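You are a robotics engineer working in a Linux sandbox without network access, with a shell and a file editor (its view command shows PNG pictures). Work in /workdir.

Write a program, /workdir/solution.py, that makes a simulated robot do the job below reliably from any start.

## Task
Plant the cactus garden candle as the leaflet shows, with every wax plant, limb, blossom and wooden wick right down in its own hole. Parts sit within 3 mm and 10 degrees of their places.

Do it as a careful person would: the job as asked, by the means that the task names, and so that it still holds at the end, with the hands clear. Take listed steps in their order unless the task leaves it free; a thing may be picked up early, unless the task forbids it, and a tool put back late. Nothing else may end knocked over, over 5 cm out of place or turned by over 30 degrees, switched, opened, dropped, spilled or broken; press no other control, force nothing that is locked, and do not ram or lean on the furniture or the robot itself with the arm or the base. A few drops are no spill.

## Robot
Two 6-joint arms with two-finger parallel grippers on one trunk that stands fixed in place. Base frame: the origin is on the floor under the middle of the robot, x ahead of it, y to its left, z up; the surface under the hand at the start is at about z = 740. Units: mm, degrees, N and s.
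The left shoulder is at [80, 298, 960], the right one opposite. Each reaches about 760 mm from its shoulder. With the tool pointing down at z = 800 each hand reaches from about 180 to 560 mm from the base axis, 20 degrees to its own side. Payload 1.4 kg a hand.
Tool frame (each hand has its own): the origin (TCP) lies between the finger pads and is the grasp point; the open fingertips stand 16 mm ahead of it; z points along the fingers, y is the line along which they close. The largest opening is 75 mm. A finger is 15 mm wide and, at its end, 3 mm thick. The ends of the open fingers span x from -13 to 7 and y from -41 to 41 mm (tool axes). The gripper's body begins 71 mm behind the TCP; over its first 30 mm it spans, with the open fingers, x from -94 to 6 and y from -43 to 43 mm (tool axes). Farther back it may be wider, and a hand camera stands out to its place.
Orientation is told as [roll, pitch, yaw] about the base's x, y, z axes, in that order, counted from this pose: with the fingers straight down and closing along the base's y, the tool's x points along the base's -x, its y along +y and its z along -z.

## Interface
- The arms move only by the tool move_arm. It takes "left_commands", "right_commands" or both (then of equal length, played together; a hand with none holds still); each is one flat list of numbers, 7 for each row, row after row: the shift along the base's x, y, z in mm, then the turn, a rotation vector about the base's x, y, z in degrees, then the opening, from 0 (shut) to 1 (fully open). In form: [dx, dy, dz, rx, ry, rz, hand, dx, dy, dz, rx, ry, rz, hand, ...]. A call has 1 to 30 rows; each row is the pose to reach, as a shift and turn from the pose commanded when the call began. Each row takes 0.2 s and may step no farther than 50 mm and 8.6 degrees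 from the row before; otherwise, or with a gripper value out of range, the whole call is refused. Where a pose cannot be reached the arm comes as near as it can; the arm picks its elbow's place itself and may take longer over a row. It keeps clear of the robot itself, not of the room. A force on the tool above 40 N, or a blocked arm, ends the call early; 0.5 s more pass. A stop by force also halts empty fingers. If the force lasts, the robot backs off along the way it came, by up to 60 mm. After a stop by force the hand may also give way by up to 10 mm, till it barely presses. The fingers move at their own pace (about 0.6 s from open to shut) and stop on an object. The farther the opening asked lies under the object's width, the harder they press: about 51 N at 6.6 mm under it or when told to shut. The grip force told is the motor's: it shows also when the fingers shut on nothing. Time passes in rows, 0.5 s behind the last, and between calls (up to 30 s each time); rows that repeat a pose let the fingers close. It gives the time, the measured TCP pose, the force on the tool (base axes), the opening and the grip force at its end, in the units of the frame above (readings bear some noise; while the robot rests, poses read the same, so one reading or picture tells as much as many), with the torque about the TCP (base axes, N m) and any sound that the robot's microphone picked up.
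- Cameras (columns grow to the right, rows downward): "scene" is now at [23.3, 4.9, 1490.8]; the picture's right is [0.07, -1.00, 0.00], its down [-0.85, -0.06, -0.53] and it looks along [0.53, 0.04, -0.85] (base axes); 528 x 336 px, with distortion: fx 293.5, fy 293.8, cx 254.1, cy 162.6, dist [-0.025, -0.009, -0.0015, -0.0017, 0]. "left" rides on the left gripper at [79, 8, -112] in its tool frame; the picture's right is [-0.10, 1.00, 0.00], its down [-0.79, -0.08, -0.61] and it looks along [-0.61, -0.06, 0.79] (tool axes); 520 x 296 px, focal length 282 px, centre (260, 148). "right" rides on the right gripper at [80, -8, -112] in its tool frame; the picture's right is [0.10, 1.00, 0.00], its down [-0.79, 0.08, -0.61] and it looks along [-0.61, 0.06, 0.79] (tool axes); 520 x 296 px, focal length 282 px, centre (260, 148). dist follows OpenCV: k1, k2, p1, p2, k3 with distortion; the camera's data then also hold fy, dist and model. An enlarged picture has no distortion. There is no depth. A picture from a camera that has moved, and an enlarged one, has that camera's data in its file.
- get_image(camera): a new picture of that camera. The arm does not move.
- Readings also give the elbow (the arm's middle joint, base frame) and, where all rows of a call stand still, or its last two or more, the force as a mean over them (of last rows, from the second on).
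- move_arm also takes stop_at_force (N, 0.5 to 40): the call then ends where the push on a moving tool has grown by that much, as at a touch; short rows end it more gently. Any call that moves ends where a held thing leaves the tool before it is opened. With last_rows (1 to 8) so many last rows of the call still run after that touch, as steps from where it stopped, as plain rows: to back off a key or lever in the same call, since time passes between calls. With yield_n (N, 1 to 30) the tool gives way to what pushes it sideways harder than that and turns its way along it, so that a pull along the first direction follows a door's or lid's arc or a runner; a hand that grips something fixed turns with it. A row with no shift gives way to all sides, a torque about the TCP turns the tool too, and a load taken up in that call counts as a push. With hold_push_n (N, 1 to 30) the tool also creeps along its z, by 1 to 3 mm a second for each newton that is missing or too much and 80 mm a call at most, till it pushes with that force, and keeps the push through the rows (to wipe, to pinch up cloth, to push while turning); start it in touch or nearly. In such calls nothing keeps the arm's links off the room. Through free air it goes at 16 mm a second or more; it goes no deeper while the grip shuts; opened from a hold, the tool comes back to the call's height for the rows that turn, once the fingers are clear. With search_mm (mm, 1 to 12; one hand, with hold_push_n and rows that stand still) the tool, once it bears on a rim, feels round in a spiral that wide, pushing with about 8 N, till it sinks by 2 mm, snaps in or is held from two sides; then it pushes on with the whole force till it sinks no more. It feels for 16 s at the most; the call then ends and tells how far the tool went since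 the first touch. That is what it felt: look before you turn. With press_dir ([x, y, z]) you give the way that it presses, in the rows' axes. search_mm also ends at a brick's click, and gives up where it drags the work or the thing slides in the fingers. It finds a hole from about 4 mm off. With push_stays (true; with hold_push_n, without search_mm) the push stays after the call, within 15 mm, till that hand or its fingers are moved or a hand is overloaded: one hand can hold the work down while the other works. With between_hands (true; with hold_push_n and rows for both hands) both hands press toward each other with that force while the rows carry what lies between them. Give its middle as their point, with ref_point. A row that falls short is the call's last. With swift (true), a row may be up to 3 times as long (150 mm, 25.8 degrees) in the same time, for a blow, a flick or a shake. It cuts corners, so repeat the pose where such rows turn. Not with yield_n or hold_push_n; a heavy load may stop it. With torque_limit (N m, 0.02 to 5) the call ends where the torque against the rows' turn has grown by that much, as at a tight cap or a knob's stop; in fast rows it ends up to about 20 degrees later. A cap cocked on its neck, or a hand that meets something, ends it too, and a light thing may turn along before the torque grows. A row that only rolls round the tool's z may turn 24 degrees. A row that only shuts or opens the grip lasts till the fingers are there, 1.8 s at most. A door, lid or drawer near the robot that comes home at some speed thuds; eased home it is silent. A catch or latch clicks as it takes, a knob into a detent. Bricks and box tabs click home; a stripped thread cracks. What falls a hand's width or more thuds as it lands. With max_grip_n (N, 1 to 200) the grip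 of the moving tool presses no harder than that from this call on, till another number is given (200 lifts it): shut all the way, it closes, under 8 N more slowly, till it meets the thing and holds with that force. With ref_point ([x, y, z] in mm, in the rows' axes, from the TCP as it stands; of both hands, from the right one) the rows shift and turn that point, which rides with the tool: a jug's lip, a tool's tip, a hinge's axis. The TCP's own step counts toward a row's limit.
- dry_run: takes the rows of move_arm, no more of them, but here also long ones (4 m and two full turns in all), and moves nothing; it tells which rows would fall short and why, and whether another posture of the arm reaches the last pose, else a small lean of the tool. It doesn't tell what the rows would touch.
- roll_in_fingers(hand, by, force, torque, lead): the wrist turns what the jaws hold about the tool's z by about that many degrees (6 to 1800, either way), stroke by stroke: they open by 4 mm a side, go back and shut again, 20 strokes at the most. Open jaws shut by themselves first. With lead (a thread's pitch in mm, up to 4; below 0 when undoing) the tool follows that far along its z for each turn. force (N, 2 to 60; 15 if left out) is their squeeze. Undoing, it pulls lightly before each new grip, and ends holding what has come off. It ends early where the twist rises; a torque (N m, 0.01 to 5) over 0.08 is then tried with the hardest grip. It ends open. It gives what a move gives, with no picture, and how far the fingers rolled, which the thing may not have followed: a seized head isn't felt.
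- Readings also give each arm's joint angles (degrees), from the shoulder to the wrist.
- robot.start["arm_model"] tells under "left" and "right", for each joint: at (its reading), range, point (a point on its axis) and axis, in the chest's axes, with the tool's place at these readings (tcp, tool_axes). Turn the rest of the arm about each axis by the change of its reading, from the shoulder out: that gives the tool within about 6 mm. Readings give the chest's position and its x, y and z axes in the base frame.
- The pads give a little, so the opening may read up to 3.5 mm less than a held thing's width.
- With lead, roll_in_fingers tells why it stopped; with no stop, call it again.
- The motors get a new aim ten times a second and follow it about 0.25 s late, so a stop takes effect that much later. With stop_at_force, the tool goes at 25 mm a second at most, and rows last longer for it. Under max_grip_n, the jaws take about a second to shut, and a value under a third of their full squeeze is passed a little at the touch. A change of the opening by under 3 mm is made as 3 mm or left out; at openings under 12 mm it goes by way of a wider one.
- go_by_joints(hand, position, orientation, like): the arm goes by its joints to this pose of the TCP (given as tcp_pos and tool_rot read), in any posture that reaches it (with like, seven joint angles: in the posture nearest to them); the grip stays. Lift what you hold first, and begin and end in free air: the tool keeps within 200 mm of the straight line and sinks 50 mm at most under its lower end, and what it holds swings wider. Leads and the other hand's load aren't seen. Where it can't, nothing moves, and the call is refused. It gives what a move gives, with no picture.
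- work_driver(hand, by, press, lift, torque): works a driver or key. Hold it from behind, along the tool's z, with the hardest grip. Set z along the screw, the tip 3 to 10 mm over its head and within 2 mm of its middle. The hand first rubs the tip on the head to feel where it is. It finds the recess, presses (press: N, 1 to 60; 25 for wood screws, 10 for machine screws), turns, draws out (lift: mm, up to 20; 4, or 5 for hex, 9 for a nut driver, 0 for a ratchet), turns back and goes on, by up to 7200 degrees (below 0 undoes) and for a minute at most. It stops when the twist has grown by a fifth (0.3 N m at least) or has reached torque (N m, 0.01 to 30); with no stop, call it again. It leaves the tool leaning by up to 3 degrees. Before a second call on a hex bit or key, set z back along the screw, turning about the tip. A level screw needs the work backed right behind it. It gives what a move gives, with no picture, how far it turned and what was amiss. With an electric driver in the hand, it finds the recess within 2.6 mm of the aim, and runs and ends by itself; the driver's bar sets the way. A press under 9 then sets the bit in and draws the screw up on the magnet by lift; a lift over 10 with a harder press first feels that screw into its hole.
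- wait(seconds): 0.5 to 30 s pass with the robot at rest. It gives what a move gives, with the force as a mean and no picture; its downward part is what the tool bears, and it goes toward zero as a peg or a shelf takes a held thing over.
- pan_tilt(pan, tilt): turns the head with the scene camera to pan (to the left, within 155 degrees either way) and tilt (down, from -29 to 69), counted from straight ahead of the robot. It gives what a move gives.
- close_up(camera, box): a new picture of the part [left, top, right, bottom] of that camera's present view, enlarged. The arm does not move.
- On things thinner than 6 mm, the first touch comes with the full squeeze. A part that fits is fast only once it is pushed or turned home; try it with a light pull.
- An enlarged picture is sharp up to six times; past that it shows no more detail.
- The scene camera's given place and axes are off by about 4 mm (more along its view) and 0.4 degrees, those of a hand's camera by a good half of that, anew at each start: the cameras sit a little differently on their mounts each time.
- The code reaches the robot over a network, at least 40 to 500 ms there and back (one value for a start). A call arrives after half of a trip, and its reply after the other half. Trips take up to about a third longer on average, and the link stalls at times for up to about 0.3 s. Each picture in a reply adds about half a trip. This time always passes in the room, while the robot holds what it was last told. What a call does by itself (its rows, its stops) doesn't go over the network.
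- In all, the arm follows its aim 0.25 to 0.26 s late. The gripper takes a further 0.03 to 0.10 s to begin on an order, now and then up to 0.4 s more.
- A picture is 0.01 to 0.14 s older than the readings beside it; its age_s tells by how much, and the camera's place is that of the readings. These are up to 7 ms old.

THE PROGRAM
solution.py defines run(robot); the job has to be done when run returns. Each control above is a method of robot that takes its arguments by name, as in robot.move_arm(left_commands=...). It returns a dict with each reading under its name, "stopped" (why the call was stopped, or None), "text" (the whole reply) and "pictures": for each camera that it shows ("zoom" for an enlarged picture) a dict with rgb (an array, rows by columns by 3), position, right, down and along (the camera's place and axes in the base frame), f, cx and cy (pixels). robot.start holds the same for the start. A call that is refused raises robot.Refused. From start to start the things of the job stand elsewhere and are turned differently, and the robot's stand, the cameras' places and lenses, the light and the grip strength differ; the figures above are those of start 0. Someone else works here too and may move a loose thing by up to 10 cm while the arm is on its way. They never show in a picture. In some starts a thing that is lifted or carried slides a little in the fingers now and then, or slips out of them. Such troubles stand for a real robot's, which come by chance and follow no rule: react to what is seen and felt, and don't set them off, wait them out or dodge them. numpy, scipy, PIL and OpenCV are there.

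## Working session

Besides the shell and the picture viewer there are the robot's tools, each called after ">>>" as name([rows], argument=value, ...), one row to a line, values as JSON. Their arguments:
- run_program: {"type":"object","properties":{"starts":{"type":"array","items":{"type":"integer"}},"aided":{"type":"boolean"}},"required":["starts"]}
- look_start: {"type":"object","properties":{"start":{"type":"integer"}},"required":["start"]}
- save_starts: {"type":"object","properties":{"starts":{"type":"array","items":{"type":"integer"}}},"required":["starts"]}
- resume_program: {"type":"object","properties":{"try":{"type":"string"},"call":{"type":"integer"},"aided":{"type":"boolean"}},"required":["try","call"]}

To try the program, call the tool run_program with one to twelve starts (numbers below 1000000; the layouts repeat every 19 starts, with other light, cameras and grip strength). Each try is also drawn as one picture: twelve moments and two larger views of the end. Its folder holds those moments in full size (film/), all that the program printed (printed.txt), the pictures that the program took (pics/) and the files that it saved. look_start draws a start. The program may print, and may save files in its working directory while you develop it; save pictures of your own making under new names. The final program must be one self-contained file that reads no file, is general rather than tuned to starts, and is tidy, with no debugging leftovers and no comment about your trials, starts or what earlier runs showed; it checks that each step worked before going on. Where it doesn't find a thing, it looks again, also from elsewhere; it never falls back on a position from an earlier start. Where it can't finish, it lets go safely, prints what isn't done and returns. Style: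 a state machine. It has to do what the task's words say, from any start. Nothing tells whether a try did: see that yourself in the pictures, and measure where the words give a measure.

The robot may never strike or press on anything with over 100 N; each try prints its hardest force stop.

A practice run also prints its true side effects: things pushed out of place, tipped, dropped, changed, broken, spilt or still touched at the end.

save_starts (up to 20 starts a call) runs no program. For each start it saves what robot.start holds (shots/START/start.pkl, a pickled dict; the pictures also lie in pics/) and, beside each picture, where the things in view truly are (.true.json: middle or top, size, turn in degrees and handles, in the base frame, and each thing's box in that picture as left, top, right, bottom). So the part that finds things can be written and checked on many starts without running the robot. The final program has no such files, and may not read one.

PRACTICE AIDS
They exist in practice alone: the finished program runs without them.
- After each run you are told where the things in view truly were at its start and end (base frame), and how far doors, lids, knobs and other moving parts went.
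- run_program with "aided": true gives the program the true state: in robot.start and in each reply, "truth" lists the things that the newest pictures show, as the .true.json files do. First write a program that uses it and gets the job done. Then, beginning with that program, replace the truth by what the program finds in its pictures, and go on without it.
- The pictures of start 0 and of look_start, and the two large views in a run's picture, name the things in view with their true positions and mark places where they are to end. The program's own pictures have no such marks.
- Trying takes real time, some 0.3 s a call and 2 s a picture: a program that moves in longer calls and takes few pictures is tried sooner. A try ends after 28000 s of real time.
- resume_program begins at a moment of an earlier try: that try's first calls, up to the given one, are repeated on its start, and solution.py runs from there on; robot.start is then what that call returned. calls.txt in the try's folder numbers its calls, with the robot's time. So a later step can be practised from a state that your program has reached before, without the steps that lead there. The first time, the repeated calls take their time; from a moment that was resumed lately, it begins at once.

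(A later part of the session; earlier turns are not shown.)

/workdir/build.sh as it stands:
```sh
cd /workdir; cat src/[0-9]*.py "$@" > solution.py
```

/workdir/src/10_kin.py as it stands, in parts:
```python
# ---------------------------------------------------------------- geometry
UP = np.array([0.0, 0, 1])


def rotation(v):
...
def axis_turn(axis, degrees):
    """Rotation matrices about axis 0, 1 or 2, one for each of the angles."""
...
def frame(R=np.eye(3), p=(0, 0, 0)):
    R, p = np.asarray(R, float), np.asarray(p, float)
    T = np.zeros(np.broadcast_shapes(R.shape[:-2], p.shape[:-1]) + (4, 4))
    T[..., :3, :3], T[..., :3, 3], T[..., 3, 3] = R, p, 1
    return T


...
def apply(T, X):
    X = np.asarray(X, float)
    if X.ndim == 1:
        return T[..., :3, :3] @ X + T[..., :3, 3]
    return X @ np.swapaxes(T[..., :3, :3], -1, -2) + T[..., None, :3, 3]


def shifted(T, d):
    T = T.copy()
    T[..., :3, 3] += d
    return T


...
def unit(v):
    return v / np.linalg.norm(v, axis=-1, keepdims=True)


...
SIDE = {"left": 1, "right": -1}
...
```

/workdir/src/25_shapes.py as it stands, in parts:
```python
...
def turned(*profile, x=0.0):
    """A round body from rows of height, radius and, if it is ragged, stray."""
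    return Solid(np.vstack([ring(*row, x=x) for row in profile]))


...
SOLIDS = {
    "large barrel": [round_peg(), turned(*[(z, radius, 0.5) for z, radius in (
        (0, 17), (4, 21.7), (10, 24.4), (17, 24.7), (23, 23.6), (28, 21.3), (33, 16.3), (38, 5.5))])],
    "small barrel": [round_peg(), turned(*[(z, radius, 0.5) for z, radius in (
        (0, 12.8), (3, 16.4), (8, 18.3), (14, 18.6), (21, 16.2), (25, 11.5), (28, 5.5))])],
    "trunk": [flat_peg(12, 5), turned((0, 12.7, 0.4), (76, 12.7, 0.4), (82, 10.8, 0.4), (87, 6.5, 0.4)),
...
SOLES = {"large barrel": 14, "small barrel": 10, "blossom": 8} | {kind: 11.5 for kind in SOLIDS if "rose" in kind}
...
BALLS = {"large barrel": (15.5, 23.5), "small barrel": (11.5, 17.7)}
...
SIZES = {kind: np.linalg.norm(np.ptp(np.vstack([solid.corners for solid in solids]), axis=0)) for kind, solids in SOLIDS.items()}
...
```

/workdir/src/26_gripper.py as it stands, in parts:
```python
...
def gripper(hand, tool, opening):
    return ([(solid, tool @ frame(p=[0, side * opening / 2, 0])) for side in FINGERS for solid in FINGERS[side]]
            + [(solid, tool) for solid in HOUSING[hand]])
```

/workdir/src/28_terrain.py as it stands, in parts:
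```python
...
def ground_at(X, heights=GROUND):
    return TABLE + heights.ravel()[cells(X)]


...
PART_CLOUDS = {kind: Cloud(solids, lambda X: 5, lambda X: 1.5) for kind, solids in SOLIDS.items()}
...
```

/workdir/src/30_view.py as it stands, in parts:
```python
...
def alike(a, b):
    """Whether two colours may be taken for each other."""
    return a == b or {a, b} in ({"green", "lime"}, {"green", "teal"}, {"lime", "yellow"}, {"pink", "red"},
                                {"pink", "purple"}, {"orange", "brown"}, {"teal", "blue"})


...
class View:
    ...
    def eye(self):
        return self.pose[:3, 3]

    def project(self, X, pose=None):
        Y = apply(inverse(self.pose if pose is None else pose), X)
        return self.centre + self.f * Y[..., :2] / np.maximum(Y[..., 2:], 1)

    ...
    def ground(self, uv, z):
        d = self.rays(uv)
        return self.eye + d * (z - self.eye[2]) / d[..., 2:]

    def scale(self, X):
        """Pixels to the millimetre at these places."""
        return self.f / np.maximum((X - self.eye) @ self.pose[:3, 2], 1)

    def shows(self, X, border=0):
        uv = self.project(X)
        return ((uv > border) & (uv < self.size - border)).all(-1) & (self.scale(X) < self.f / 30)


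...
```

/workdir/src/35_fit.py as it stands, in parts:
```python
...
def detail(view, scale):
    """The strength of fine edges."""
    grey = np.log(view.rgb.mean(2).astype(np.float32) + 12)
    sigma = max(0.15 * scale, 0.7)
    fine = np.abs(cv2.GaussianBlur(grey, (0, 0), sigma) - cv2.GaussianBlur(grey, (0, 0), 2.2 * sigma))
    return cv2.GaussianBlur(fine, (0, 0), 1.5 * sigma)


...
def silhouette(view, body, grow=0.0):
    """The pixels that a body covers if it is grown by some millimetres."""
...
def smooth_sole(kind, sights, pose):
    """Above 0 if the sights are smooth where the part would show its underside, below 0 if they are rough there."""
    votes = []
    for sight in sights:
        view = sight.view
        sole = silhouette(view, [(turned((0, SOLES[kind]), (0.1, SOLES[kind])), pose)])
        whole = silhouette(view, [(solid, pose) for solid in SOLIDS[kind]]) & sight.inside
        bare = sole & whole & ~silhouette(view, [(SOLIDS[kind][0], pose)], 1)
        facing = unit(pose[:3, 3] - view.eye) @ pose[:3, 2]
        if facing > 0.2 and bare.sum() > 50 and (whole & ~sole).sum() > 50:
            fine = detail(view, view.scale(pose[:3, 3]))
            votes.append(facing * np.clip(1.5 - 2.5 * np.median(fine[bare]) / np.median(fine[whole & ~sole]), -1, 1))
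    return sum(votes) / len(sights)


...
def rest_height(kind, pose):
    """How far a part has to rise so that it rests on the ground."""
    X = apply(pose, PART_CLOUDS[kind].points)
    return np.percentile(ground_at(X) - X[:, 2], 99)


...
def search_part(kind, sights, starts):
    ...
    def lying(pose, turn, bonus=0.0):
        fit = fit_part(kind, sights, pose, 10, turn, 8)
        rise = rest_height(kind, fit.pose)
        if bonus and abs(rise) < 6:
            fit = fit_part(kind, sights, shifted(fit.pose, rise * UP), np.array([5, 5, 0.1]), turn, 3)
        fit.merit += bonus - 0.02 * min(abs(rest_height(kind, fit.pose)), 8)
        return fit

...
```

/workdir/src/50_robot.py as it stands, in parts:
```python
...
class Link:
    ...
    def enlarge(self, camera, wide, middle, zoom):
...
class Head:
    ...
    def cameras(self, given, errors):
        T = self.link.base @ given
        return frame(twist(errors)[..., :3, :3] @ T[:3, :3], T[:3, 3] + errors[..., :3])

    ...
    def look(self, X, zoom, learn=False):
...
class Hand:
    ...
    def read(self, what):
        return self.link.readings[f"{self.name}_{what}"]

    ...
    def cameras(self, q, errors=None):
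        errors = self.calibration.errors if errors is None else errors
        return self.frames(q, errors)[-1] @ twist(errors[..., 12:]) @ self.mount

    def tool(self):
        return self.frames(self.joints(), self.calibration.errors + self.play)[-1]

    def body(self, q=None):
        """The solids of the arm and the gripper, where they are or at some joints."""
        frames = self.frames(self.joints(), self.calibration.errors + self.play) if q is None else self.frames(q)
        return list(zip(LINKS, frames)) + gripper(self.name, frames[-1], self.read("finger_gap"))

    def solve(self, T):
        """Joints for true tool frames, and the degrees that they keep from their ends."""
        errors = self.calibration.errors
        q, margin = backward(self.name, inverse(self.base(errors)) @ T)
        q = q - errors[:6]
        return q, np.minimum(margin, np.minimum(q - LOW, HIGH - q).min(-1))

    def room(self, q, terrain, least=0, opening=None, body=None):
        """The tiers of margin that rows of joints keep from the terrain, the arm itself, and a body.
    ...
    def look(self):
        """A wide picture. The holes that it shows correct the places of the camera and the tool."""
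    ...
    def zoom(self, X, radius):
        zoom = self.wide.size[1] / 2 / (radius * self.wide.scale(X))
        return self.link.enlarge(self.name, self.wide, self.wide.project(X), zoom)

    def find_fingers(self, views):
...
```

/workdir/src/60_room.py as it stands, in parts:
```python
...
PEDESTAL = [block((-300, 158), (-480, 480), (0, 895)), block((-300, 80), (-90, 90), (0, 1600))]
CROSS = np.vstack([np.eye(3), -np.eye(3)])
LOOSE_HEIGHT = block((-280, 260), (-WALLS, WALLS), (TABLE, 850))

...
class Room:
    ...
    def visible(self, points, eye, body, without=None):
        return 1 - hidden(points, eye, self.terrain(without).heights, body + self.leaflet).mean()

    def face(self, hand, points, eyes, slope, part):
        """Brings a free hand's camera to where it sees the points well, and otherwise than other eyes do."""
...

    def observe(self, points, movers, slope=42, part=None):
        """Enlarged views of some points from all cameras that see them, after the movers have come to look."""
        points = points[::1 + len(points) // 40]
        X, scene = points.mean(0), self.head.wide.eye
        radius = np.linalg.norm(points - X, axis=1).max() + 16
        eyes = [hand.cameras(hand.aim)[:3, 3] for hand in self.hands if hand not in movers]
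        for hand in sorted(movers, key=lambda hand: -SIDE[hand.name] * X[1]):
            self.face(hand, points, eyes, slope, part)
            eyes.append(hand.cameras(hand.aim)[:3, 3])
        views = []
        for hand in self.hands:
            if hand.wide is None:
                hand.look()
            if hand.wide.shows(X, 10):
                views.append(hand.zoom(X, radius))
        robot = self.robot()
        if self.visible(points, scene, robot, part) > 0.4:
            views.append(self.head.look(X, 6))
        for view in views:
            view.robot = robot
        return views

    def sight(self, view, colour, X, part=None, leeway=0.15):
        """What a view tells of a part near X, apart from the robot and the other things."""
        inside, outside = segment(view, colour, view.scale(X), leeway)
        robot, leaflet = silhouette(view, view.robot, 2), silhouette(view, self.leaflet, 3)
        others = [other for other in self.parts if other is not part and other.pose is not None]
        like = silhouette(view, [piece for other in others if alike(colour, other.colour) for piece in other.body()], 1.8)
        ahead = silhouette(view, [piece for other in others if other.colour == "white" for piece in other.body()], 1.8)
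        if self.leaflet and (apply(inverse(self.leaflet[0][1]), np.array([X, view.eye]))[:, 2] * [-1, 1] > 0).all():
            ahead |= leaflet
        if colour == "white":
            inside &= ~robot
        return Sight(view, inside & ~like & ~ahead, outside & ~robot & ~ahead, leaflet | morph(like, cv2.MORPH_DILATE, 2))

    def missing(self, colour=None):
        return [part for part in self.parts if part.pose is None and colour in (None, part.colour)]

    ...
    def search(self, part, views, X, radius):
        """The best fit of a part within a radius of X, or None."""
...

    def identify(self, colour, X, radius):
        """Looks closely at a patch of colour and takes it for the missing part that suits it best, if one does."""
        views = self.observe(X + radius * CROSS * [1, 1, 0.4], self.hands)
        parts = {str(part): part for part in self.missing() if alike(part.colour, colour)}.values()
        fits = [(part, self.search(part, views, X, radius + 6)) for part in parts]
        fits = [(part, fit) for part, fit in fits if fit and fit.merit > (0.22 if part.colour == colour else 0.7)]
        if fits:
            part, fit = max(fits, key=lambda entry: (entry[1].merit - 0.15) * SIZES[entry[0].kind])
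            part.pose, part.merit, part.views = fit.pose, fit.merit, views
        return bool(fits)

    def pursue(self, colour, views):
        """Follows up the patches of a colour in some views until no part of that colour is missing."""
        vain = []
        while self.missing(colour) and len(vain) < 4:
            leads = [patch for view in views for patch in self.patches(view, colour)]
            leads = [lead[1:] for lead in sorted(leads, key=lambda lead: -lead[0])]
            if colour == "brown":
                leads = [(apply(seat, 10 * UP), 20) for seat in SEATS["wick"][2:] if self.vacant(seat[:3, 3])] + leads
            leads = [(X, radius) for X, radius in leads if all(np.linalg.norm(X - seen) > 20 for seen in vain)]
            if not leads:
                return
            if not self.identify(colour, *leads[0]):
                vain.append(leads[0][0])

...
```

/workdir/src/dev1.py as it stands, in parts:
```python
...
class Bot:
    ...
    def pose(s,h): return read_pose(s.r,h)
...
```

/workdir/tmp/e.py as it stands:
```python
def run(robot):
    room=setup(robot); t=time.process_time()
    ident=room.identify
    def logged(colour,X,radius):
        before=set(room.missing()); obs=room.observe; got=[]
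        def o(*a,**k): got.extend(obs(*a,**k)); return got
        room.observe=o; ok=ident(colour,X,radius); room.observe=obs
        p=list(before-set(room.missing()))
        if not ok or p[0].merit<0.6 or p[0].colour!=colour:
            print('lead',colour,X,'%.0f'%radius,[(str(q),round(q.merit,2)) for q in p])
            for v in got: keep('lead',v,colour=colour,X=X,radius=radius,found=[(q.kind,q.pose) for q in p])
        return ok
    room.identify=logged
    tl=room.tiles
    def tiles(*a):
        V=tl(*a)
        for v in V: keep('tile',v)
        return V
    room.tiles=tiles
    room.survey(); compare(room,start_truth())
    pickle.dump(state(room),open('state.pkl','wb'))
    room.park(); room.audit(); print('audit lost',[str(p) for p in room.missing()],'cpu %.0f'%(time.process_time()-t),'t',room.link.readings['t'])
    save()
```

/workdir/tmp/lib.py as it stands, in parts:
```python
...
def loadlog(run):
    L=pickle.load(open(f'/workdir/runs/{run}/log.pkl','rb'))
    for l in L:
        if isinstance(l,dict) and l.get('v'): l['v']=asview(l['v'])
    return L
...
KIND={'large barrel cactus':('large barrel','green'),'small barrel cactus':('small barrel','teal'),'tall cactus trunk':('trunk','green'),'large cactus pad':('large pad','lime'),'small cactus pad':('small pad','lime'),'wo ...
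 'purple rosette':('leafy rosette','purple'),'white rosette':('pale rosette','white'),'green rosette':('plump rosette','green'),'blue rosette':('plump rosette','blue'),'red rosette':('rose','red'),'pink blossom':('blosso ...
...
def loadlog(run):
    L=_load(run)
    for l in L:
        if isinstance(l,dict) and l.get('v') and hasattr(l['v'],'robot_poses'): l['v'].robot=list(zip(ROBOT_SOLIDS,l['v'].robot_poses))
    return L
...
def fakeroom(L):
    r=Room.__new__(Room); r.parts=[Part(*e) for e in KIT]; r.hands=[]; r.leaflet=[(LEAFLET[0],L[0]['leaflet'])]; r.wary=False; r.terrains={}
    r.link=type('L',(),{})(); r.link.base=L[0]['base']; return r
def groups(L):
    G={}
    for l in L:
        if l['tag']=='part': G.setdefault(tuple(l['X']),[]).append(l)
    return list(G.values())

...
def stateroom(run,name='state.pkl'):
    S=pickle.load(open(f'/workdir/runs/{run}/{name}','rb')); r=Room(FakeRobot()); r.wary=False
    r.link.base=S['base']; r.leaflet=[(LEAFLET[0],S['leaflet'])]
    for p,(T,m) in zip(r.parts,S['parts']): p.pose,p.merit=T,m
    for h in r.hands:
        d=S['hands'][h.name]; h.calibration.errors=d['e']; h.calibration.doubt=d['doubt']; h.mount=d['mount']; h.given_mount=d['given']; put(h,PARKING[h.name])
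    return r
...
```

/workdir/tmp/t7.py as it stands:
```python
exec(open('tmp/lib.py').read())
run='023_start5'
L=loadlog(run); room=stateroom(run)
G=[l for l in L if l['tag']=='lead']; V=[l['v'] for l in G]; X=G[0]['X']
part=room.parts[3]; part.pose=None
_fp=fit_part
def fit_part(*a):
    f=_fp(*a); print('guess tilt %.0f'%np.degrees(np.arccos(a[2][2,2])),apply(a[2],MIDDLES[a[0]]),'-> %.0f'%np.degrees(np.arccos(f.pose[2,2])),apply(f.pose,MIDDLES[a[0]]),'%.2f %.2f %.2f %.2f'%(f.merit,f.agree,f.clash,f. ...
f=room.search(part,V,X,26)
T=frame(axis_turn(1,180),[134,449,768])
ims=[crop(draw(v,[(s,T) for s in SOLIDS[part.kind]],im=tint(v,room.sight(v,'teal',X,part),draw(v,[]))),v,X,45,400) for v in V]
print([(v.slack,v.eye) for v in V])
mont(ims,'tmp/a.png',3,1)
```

View /workdir/tmp/a.png

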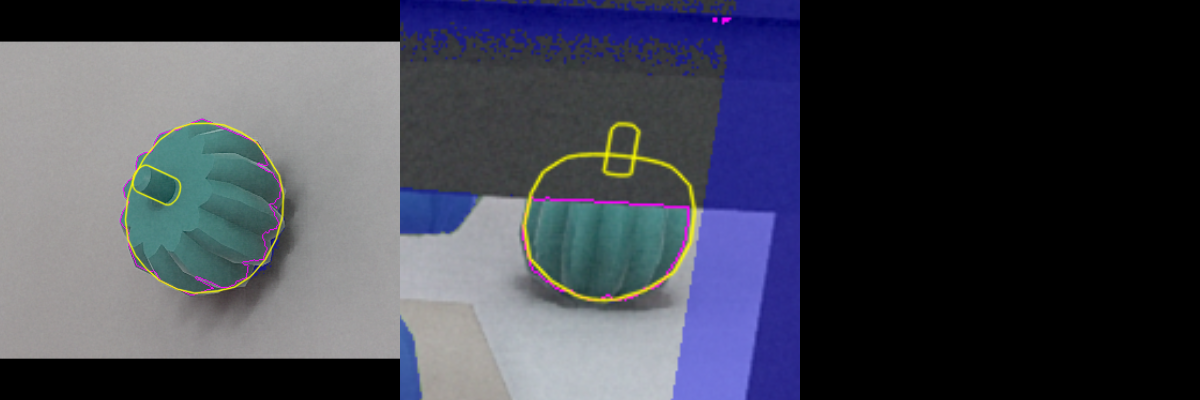

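```bash
cd /workdir && python3 - <<'E'
def sub(f,a,b,c=1):
    s=open(f).read(); assert a in s,(f,a); open(f,'w').write(s.replace(a,b,c))
f='src/60_room.py'
sub(f,'''        robot, leaflet = silhouette(view, view.robot, 2), silhouette(view, self.leaflet, 3)
''','''        dark = view.rgb.max(2) < min(0.5 * np.percentile(view.rgb.max(2), 97), 110)
        robot = silhouette(view, view.robot, 2) | silhouette(view, view.robot, 9) & dark
        leaflet = silhouette(view, self.leaflet, 3)
''')
s=open(f).read()
a=s.index('    def observe'); b=s.index('    def sight')
s=s[:a]+'''    def observe(self, points, movers, slope=42, part=None, before=()):
        """Enlarged views of some points from all cameras that see them, after the movers have found new sides to look from."""
        points = points[::1 + len(points) // 40]
        X = points.mean(0)
        radius = np.linalg.norm(points - X, axis=1).max() + 16
        eyes = [hand.cameras(hand.aim)[:3, 3] for hand in self.hands if hand not in movers] + [view.eye for view in before]
        for hand in sorted(movers, key=lambda hand: -SIDE[hand.name] * X[1]):
            self.face(hand, points, eyes, slope, part)
            eyes.append(hand.cameras(hand.aim)[:3, 3])
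        views, robot = [], self.robot()
        for hand in self.hands:
            if hand.wide is None:
                hand.look()
            if hand.wide.shows(X, 10) and self.visible(points, hand.wide.eye, hand.in_view() + hand.other.body(), part) > 0.25:
                views.append(hand.zoom(X, radius))
        if self.visible(points, self.head.wide.eye, robot, part) > 0.4:
            views.append(self.head.look(X, 6))
        for view in views:
            view.robot = robot
        return views

'''+s[b:]
a=s.index('    def identify'); b=s.index('    def pursue')
s=s[:a]+'''    def identify(self, colour, X, radius):
        """Looks closely at a patch of colour and takes it for the missing part that suits it best, if one does."""
        views, parts = [], {str(part): part for part in self.missing() if alike(part.colour, colour)}.values()
        for slope in (42, 65):
            views += self.observe(X + radius * CROSS * [1, 1, 0.4], self.hands, slope, before=views)
            fits = [(part, self.search(part, views, X, radius + 6)) for part in parts] if views else []
            fits = [(part, fit) for part, fit in fits if fit and fit.merit > (0.22 if part.colour == colour else 0.7)]
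            part, fit = max(fits, key=lambda entry: (entry[1].merit - 0.15) * SIZES[entry[0].kind], default=(None, None))
            if len(views) > 1 and (fit.merit > 0.7 if fit else len(views) > 2):
                break
        if fit:
            part.pose, part.merit, part.views = fit.pose, fit.merit, views
        return bool(fit)

'''+s[b:]
open(f,'w').write(s)
f='src/50_robot.py'
sub(f,'''        return self.link.enlarge(self.name, self.wide, self.wide.project(X), zoom)
''','''        view = self.link.enlarge(self.name, self.wide, self.wide.project(X), zoom)
        view.slack *= max(np.linalg.norm(X - view.eye) / 300, 1)
        return view
''')
sub(f,'''    def solve(self, T):''','''    def in_view(self):
        """The solids of the gripper that its own camera can see."""
        return gripper(self.name, self.tool(), self.read("finger_gap"))[:7]

    def solve(self, T):''')
f='src/35_fit.py'
sub(f,'''    """How far a part has to rise so that it rests on the ground."""
    X = apply(pose, PART_CLOUDS[kind].points)
    return np.percentile(ground_at(X) - X[:, 2], 99)
''','''    """How far a part has to rise so that it rests on the ground, there or a little to one side."""
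    X = apply(pose, PART_CLOUDS[kind].points) + 3 * CROSS[:, None] * [1, 1, 0]
    return min(np.percentile(ground_at(X) - X[..., 2], 99, axis=1), key=abs)
''')
sub(f,'''        if bonus and abs(rise) < 6:
            fit = fit_part(kind, sights, shifted(fit.pose, rise * UP), np.array([5, 5, 0.1]), turn, 3)
''','''        if rise > 4 or bonus and rise > -6:
            fit = fit_part(kind, sights, shifted(fit.pose, rise * UP), np.array([8, 8, 0.1]), turn, 3 + abs(rise) / 2)
''')
sub('src/60_room.py','CROSS = np.vstack([np.eye(3), -np.eye(3)])\n','')
sub('src/10_kin.py','UP = np.array([0.0, 0, 1])\n','UP = np.array([0.0, 0, 1])\nCROSS = np.vstack([np.eye(3), -np.eye(3)])\n')
E
python3 tmp/t7.py | cut -c1-150;  python3 tmp/t6.py . 017_start7 017_start3 017_start10 016_start15
```

```text
guess tilt 0 [133.39 449.04 758.  ] -> 8 [134.12 449.37 755.2 ] 0.60 0.60 0.00 0.00 [ 0.39  0.24  0.35 -0.27]
guess tilt 180 [135.55 449.71 756.  ] -> 176 [133.98 449.3  756.98] 0.57 0.55 0.00 0.00 [ 0.35  0.21  0.3  -0.24]
guess tilt 135 [133.39 449.04 758.  ] -> 139 [133.64 448.56 757.26] 0.29 0.53 0.00 0.01 [ 0.15  0.07  0.07 -0.15]
guess tilt 135 [132.44 443.17 758.  ] -> 132 [133.49 449.03 756.58] 0.34 0.57 0.00 0.00 [ 0.23  0.13  0.23 -0.13]
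guess tilt 90 [132.44 443.17 758.  ] -> 102 [133.72 450.06 755.53] 0.40 0.52 0.00 0.01 [ 0.28  0.1   0.1  -0.28]
guess tilt 90 [134.24 443.64 758.  ] -> 84 [134.28 449.59 756.27] 0.58 0.58 0.00 0.00 [ 0.19  0.1   0.17 -0.12]
guess tilt 4 [133.98 449.3  756.98] -> 5 [134.17 449.31 755.11] 0.59 0.59 0.00 0.00 [ 0.42  0.25  0.36 -0.29]
guess tilt 176 [133.98 449.3  756.98] -> 176 [133.98 449.32 757.01] 0.58 0.56 0.00 0.00 [ 0.35  0.21  0.3  -0.24]
guess tilt 176 [133.98 449.32 757.11] -> 176 [133.94 449.29 757.11] 0.57 0.55 0.00 0.00 [ 0.34  0.19  0.29 -0.28]
guess tilt nan [133.98 449.3  756.98] -> 0 [134.14 449.37 755.06] 0.61 0.61 0.00 0.00 [ 0.51  0.3   0.41 -0.38]
guess tilt 0 [134.14 449.37 759.  ] -> 0 [132.43 448.3  758.92] 0.51 0.55 0.00 0.09 [-0.5  -0.63 -0.46 -0.69]
[(0.4, array([-117.49,  370.96,  990.86])), (0.4, array([ -27.68, -479.47,  962.08]))]
7 white rosette    3 tilt   0   0.1 d [ 2.96 -0.91 -0.67] 1.00 0.93 0.00 0.02  t 0.01 0.54 BAD
7 purple rosette   3 tilt  45  45.9 d [2.78 0.58 1.42] 0.96 0.94 0.00 0.00  t 0.01 0.60 BAD
7 large barrel cac 3 tilt   0   0.6 d [ 0.05 -0.26  0.34] 0.18 0.16 0.00 0.12  t 0.02 1.36 BAD
7 tall cactus trun 3 tilt  30  29.8 d [ 0.85  0.98 -1.79] 0.62 0.61 0.00 0.02  t 0.28 1.52 BAD
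7 blue rosette     2 tilt   0   0.0 d [-0.06  0.91 -0.5 ] 0.54 0.46 0.00 0.00  t 0.01 0.46 BAD
3 purple rosette   3 tilt   0   0.0 d [ 0.3  -0.03 -1.67] 1.03 0.96 0.00 0.00  t 0.01 0.56 BAD
3 white rosette    2 tilt   0   0.0 d [-0.58  2.31 -0.73] 1.02 0.94 0.00 0.00  t 0.01 0.40 BAD
3 red rosette      2 tilt   0   0.1 d [-0.36  2.12 -1.5 ] 1.01 0.93 0.00 0.00  t 0.01 0.38 BAD
3 tall cactus trun 3 tilt  93  93.1 d [0.59 0.32 0.17] 0.54 0.53 0.00 0.00  t 0.27 2.32 BAD
10 blue rosette     2 tilt   0   0.1 d [ 1.87  2.37 -0.48] 0.99 0.91 0.00 0.00  t 0.01 0.35 BAD/workdir/tmp/t7.py:8: RuntimeWarning: invalid value encountered in arccos
  f=_fp(*a); print('guess tilt %.0f'%np.degrees(np.arccos(a[2][2,2])),apply(a[2],MIDDLES[a[0]]),'-> %.0f'%np.degrees(np.arccos(f.pose[2,2])),apply(f.pose,MIDDLES[a[0]]),'%.2f %.2f %.2f %.2f'%(f.merit,f.agree,f.clash,f.spill),f.shifts.ravel()); return f
```

```bash
cd /workdir && cat > tmp/t8.py <<'E'
exec(open('tmp/lib.py').read())
def ratios(kind,sights,pose):
    out=[]
    for sight in sights:
        view = sight.view
        sole = silhouette(view, [(turned((0, SOLES[kind]), (0.1, SOLES[kind])), pose)])
        whole = silhouette(view, [(solid, pose) for solid in SOLIDS[kind]]) & sight.inside
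        bare = sole & whole & ~silhouette(view, [(SOLIDS[kind][0], pose)], 1.5)
        facing = unit(pose[:3, 3] - view.eye) @ pose[:3, 2]
        if facing > 0.2 and bare.sum() > 50 and (whole & ~sole).sum() > 50:
            sc=view.scale(pose[:3, 3]); r=[]
            for fine in (detail(view, sc),detail(view,2.5*sc)):
                r+=[np.percentile(fine[bare],p) / np.percentile(fine[whole & ~sole],p) for p in (50,80)]
            out.append('f%.1f s%.0f '%(facing,sc)+' '.join('%.2f'%x for x in r))
    return ' | '.join(out)
L=loadlog('023_start5'); room=stateroom('023_start5'); G=[l for l in L if l['tag']=='lead']; part=room.parts[3]; part.pose=None
print('TRUE',ratios('small barrel',[room.sight(l['v'],'teal',G[0]['X'],part) for l in G],frame(axis_turn(1,180),[134,449,768])))
for run in ['017_start3','017_start0','017_start10','017_start18']:
  L=loadlog(run); room=fakeroom(L)
  for g in groups(L):
    t=g[0]['t']; kind,col=KIND[t['name']]; X=g[0]['X']
    if kind not in SOLES or t['tilt'] not in (0,180): continue
    if t['tilt']==0 and not (kind in BALLS or run=='017_start3'): continue
    S=[room.sight(l['v'],col,X) for l in g[:3]]
    top=max(s.corners[:,2].max() for s in SOLIDS[kind])
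    P=frame(axis_turn(1,180),X+(0,0,(top-9)/2+(-9+ 2*9-4 if 0 else 0)))
    f=fit_part(kind,S,P,5,0.5,6)
    print('TRUE ' if t['tilt'] else 'false',t['name'][:12],ratios(kind,S,f.pose))
E
python3 tmp/t8.py
```

```text
TRUE f0.6 s4 0.53 0.30 0.24 0.16
false orange bloss f0.7 s5 1.68 1.48 1.40 1.23 | f0.7 s5 1.51 1.67 1.31 1.26 | f0.7 s2 1.08 0.79 1.08 0.79
false yellow bloss f0.8 s5 0.88 0.83 1.06 0.88 | f0.6 s4 1.94 1.46 1.55 1.30
false purple roset f0.7 s5 1.48 1.21 1.05 0.97 | f0.7 s5 1.40 1.32 1.17 1.11 | f0.9 s2 1.06 1.19 1.05 1.18
false white rosett f0.7 s5 0.97 1.21 0.80 0.85 | f0.6 s5 0.95 1.00 0.83 0.94
false red rosette f0.7 s5 1.26 1.52 1.19 1.40 | f0.6 s5 1.34 1.40 1.07 1.04
TRUE  large barrel f0.6 s4 0.44 0.24 0.18 0.11 | f0.5 s4 0.32 0.16 0.15 0.12 | f0.7 s2 0.09 0.08 0.09 0.08
false pink blossom f0.7 s5 1.17 1.02 1.17 1.00 | f0.6 s5 1.11 1.01 1.24 1.05
false blue rosette f0.7 s5 1.28 1.23 1.30 1.25 | f0.5 s4 1.06 0.90 1.05 1.07 | f0.7 s2 1.10 1.00 1.10 1.00
false green rosett f0.6 s5 1.50 1.61 1.65 1.58 | f0.4 s3 1.53 1.35 1.55 1.50 | f0.7 s2 1.35 1.23 1.35 1.23
false large barrel f0.5 s4 1.24 0.95 1.18 0.95 | f0.6 s4 0.90 0.74 1.08 0.89
false small barrel f0.6 s4 1.19 1.00 1.35 0.98 | f0.3 s4 1.16 1.07 1.56 0.96
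false large barrel f0.6 s4 1.02 0.76 0.91 0.75 | f0.6 s4 0.85 0.77 0.99 0.86 | f0.7 s2 0.96 0.79 0.96 0.79
false small barrel f0.5 s4 1.03 0.75 1.15 0.86 | f0.5 s4 1.13 1.03 1.39 1.09
false large barrel f0.7 s4 1.33 0.87 1.14 0.76 | f0.8 s2 0.87 0.73 0.87 0.73
false small barrel f0.8 s4 1.57 1.05 1.26 0.86 | f0.7 s2 1.31 1.03 1.31 1.03
```

```bash
cd /workdir && python3 - <<'E'
def sub(f,a,b,c=1):
    s=open(f).read(); assert a in s,(f,a); open(f,'w').write(s.replace(a,b,c))
f='src/35_fit.py'
sub(f,'''            fine = detail(view, view.scale(pose[:3, 3]))
            votes.append(facing * np.clip(1.5 - 2.5 * np.median(fine[bare]) / np.median(fine[whole & ~sole]), -1, 1))
    return sum(votes) / len(sights)
''','''            fine = detail(view, 2.5 * view.scale(pose[:3, 3]))
            ratio = np.percentile(fine[bare], 80) / (np.percentile(fine[whole & ~sole], 80) + 1e-6)
            votes.append(facing * np.clip(1.6 - 3 * ratio, -1, 1))
    return np.mean(votes or 0)
''')
sub(f,'[(SOLIDS[kind][0], pose)], 1)','[(SOLIDS[kind][0], pose)], 1.5)')
E
python3 tmp/t7.py 2>/dev/null| cut -c1-150 | sort -k12 | tail -12;  python3 tmp/t6.py . 017_start0 017_start12 017_start18 017_start10; sh build.sh src/dev3.py tmp/e.py
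```

```text
[(0.4, array([-117.49,  370.96,  990.86])), (0.4, array([ -27.68, -479.47,  962.08]))]
guess tilt 180 [135.55 449.71 756.  ] -> 176 [133.98 449.3  756.98] 0.83 0.55 0.00 0.00 [ 0.35  0.21  0.3  -0.24]
guess tilt 0 [134.14 449.37 759.  ] -> 0 [132.43 448.3  758.92] 0.51 0.55 0.00 0.09 [-0.5  -0.63 -0.46 -0.69]
guess tilt 4 [133.98 449.3  756.98] -> 5 [134.17 449.31 755.11] 0.59 0.59 0.00 0.00 [ 0.42  0.25  0.36 -0.29]
guess tilt nan [133.98 449.3  756.98] -> 0 [134.14 449.37 755.06] 0.61 0.61 0.00 0.00 [ 0.51  0.3   0.41 -0.38]
guess tilt 176 [133.98 449.32 757.11] -> 176 [133.94 449.29 757.11] 0.83 0.55 0.00 0.00 [ 0.34  0.19  0.29 -0.28]
guess tilt 176 [133.98 449.3  756.98] -> 176 [133.98 449.32 757.01] 0.83 0.56 0.00 0.00 [ 0.35  0.21  0.3  -0.24]
guess tilt 0 [133.39 449.04 758.  ] -> 8 [134.12 449.37 755.2 ] 0.60 0.60 0.00 0.00 [ 0.39  0.24  0.35 -0.27]
guess tilt 90 [132.44 443.17 758.  ] -> 102 [133.72 450.06 755.53] 0.29 0.52 0.00 0.01 [ 0.28  0.1   0.1  -0.28]
guess tilt 90 [134.24 443.64 758.  ] -> 84 [134.28 449.59 756.27] 0.58 0.58 0.00 0.00 [ 0.19  0.1   0.17 -0.12]
guess tilt 135 [132.44 443.17 758.  ] -> 132 [133.49 449.03 756.58] 0.37 0.57 0.00 0.00 [ 0.23  0.13  0.23 -0.13]
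guess tilt 135 [133.39 449.04 758.  ] -> 139 [133.64 448.56 757.26] 0.26 0.53 0.00 0.01 [ 0.15  0.07  0.07 -0.15]
0 purple rosette   3 tilt   0   0.1 d [ 1.11 -0.53 -1.64] 1.04 0.96 0.00 0.00  t 0.01 0.53 BAD
12 purple rosette   2 tilt   0   0.1 d [-0.27 -1.5  -1.7 ] 1.02 0.94 0.00 0.00  t 0.01 0.34 BAD
18 white rosette    2 tilt   0   0.1 d [ 0.39 -2.35 -0.72] 1.02 0.94 0.00 0.00  t 0.01 0.39 BAD
18 purple rosette   2 tilt   0   0.0 d [ 0.15 -0.9  -1.73] 1.02 0.94 0.00 0.00  t 0.01 0.36 BAD
18 blue rosette     2 tilt  44  51.4 d [-1.88 -0.88  3.16] 0.80 0.83 0.00 0.00  t 0.01 0.43 BAD
10 blue rosette     2 tilt   0   0.1 d [ 1.87  2.37 -0.48] 0.99 0.91 0.00 0.00  t 0.01 0.39 BAD
```

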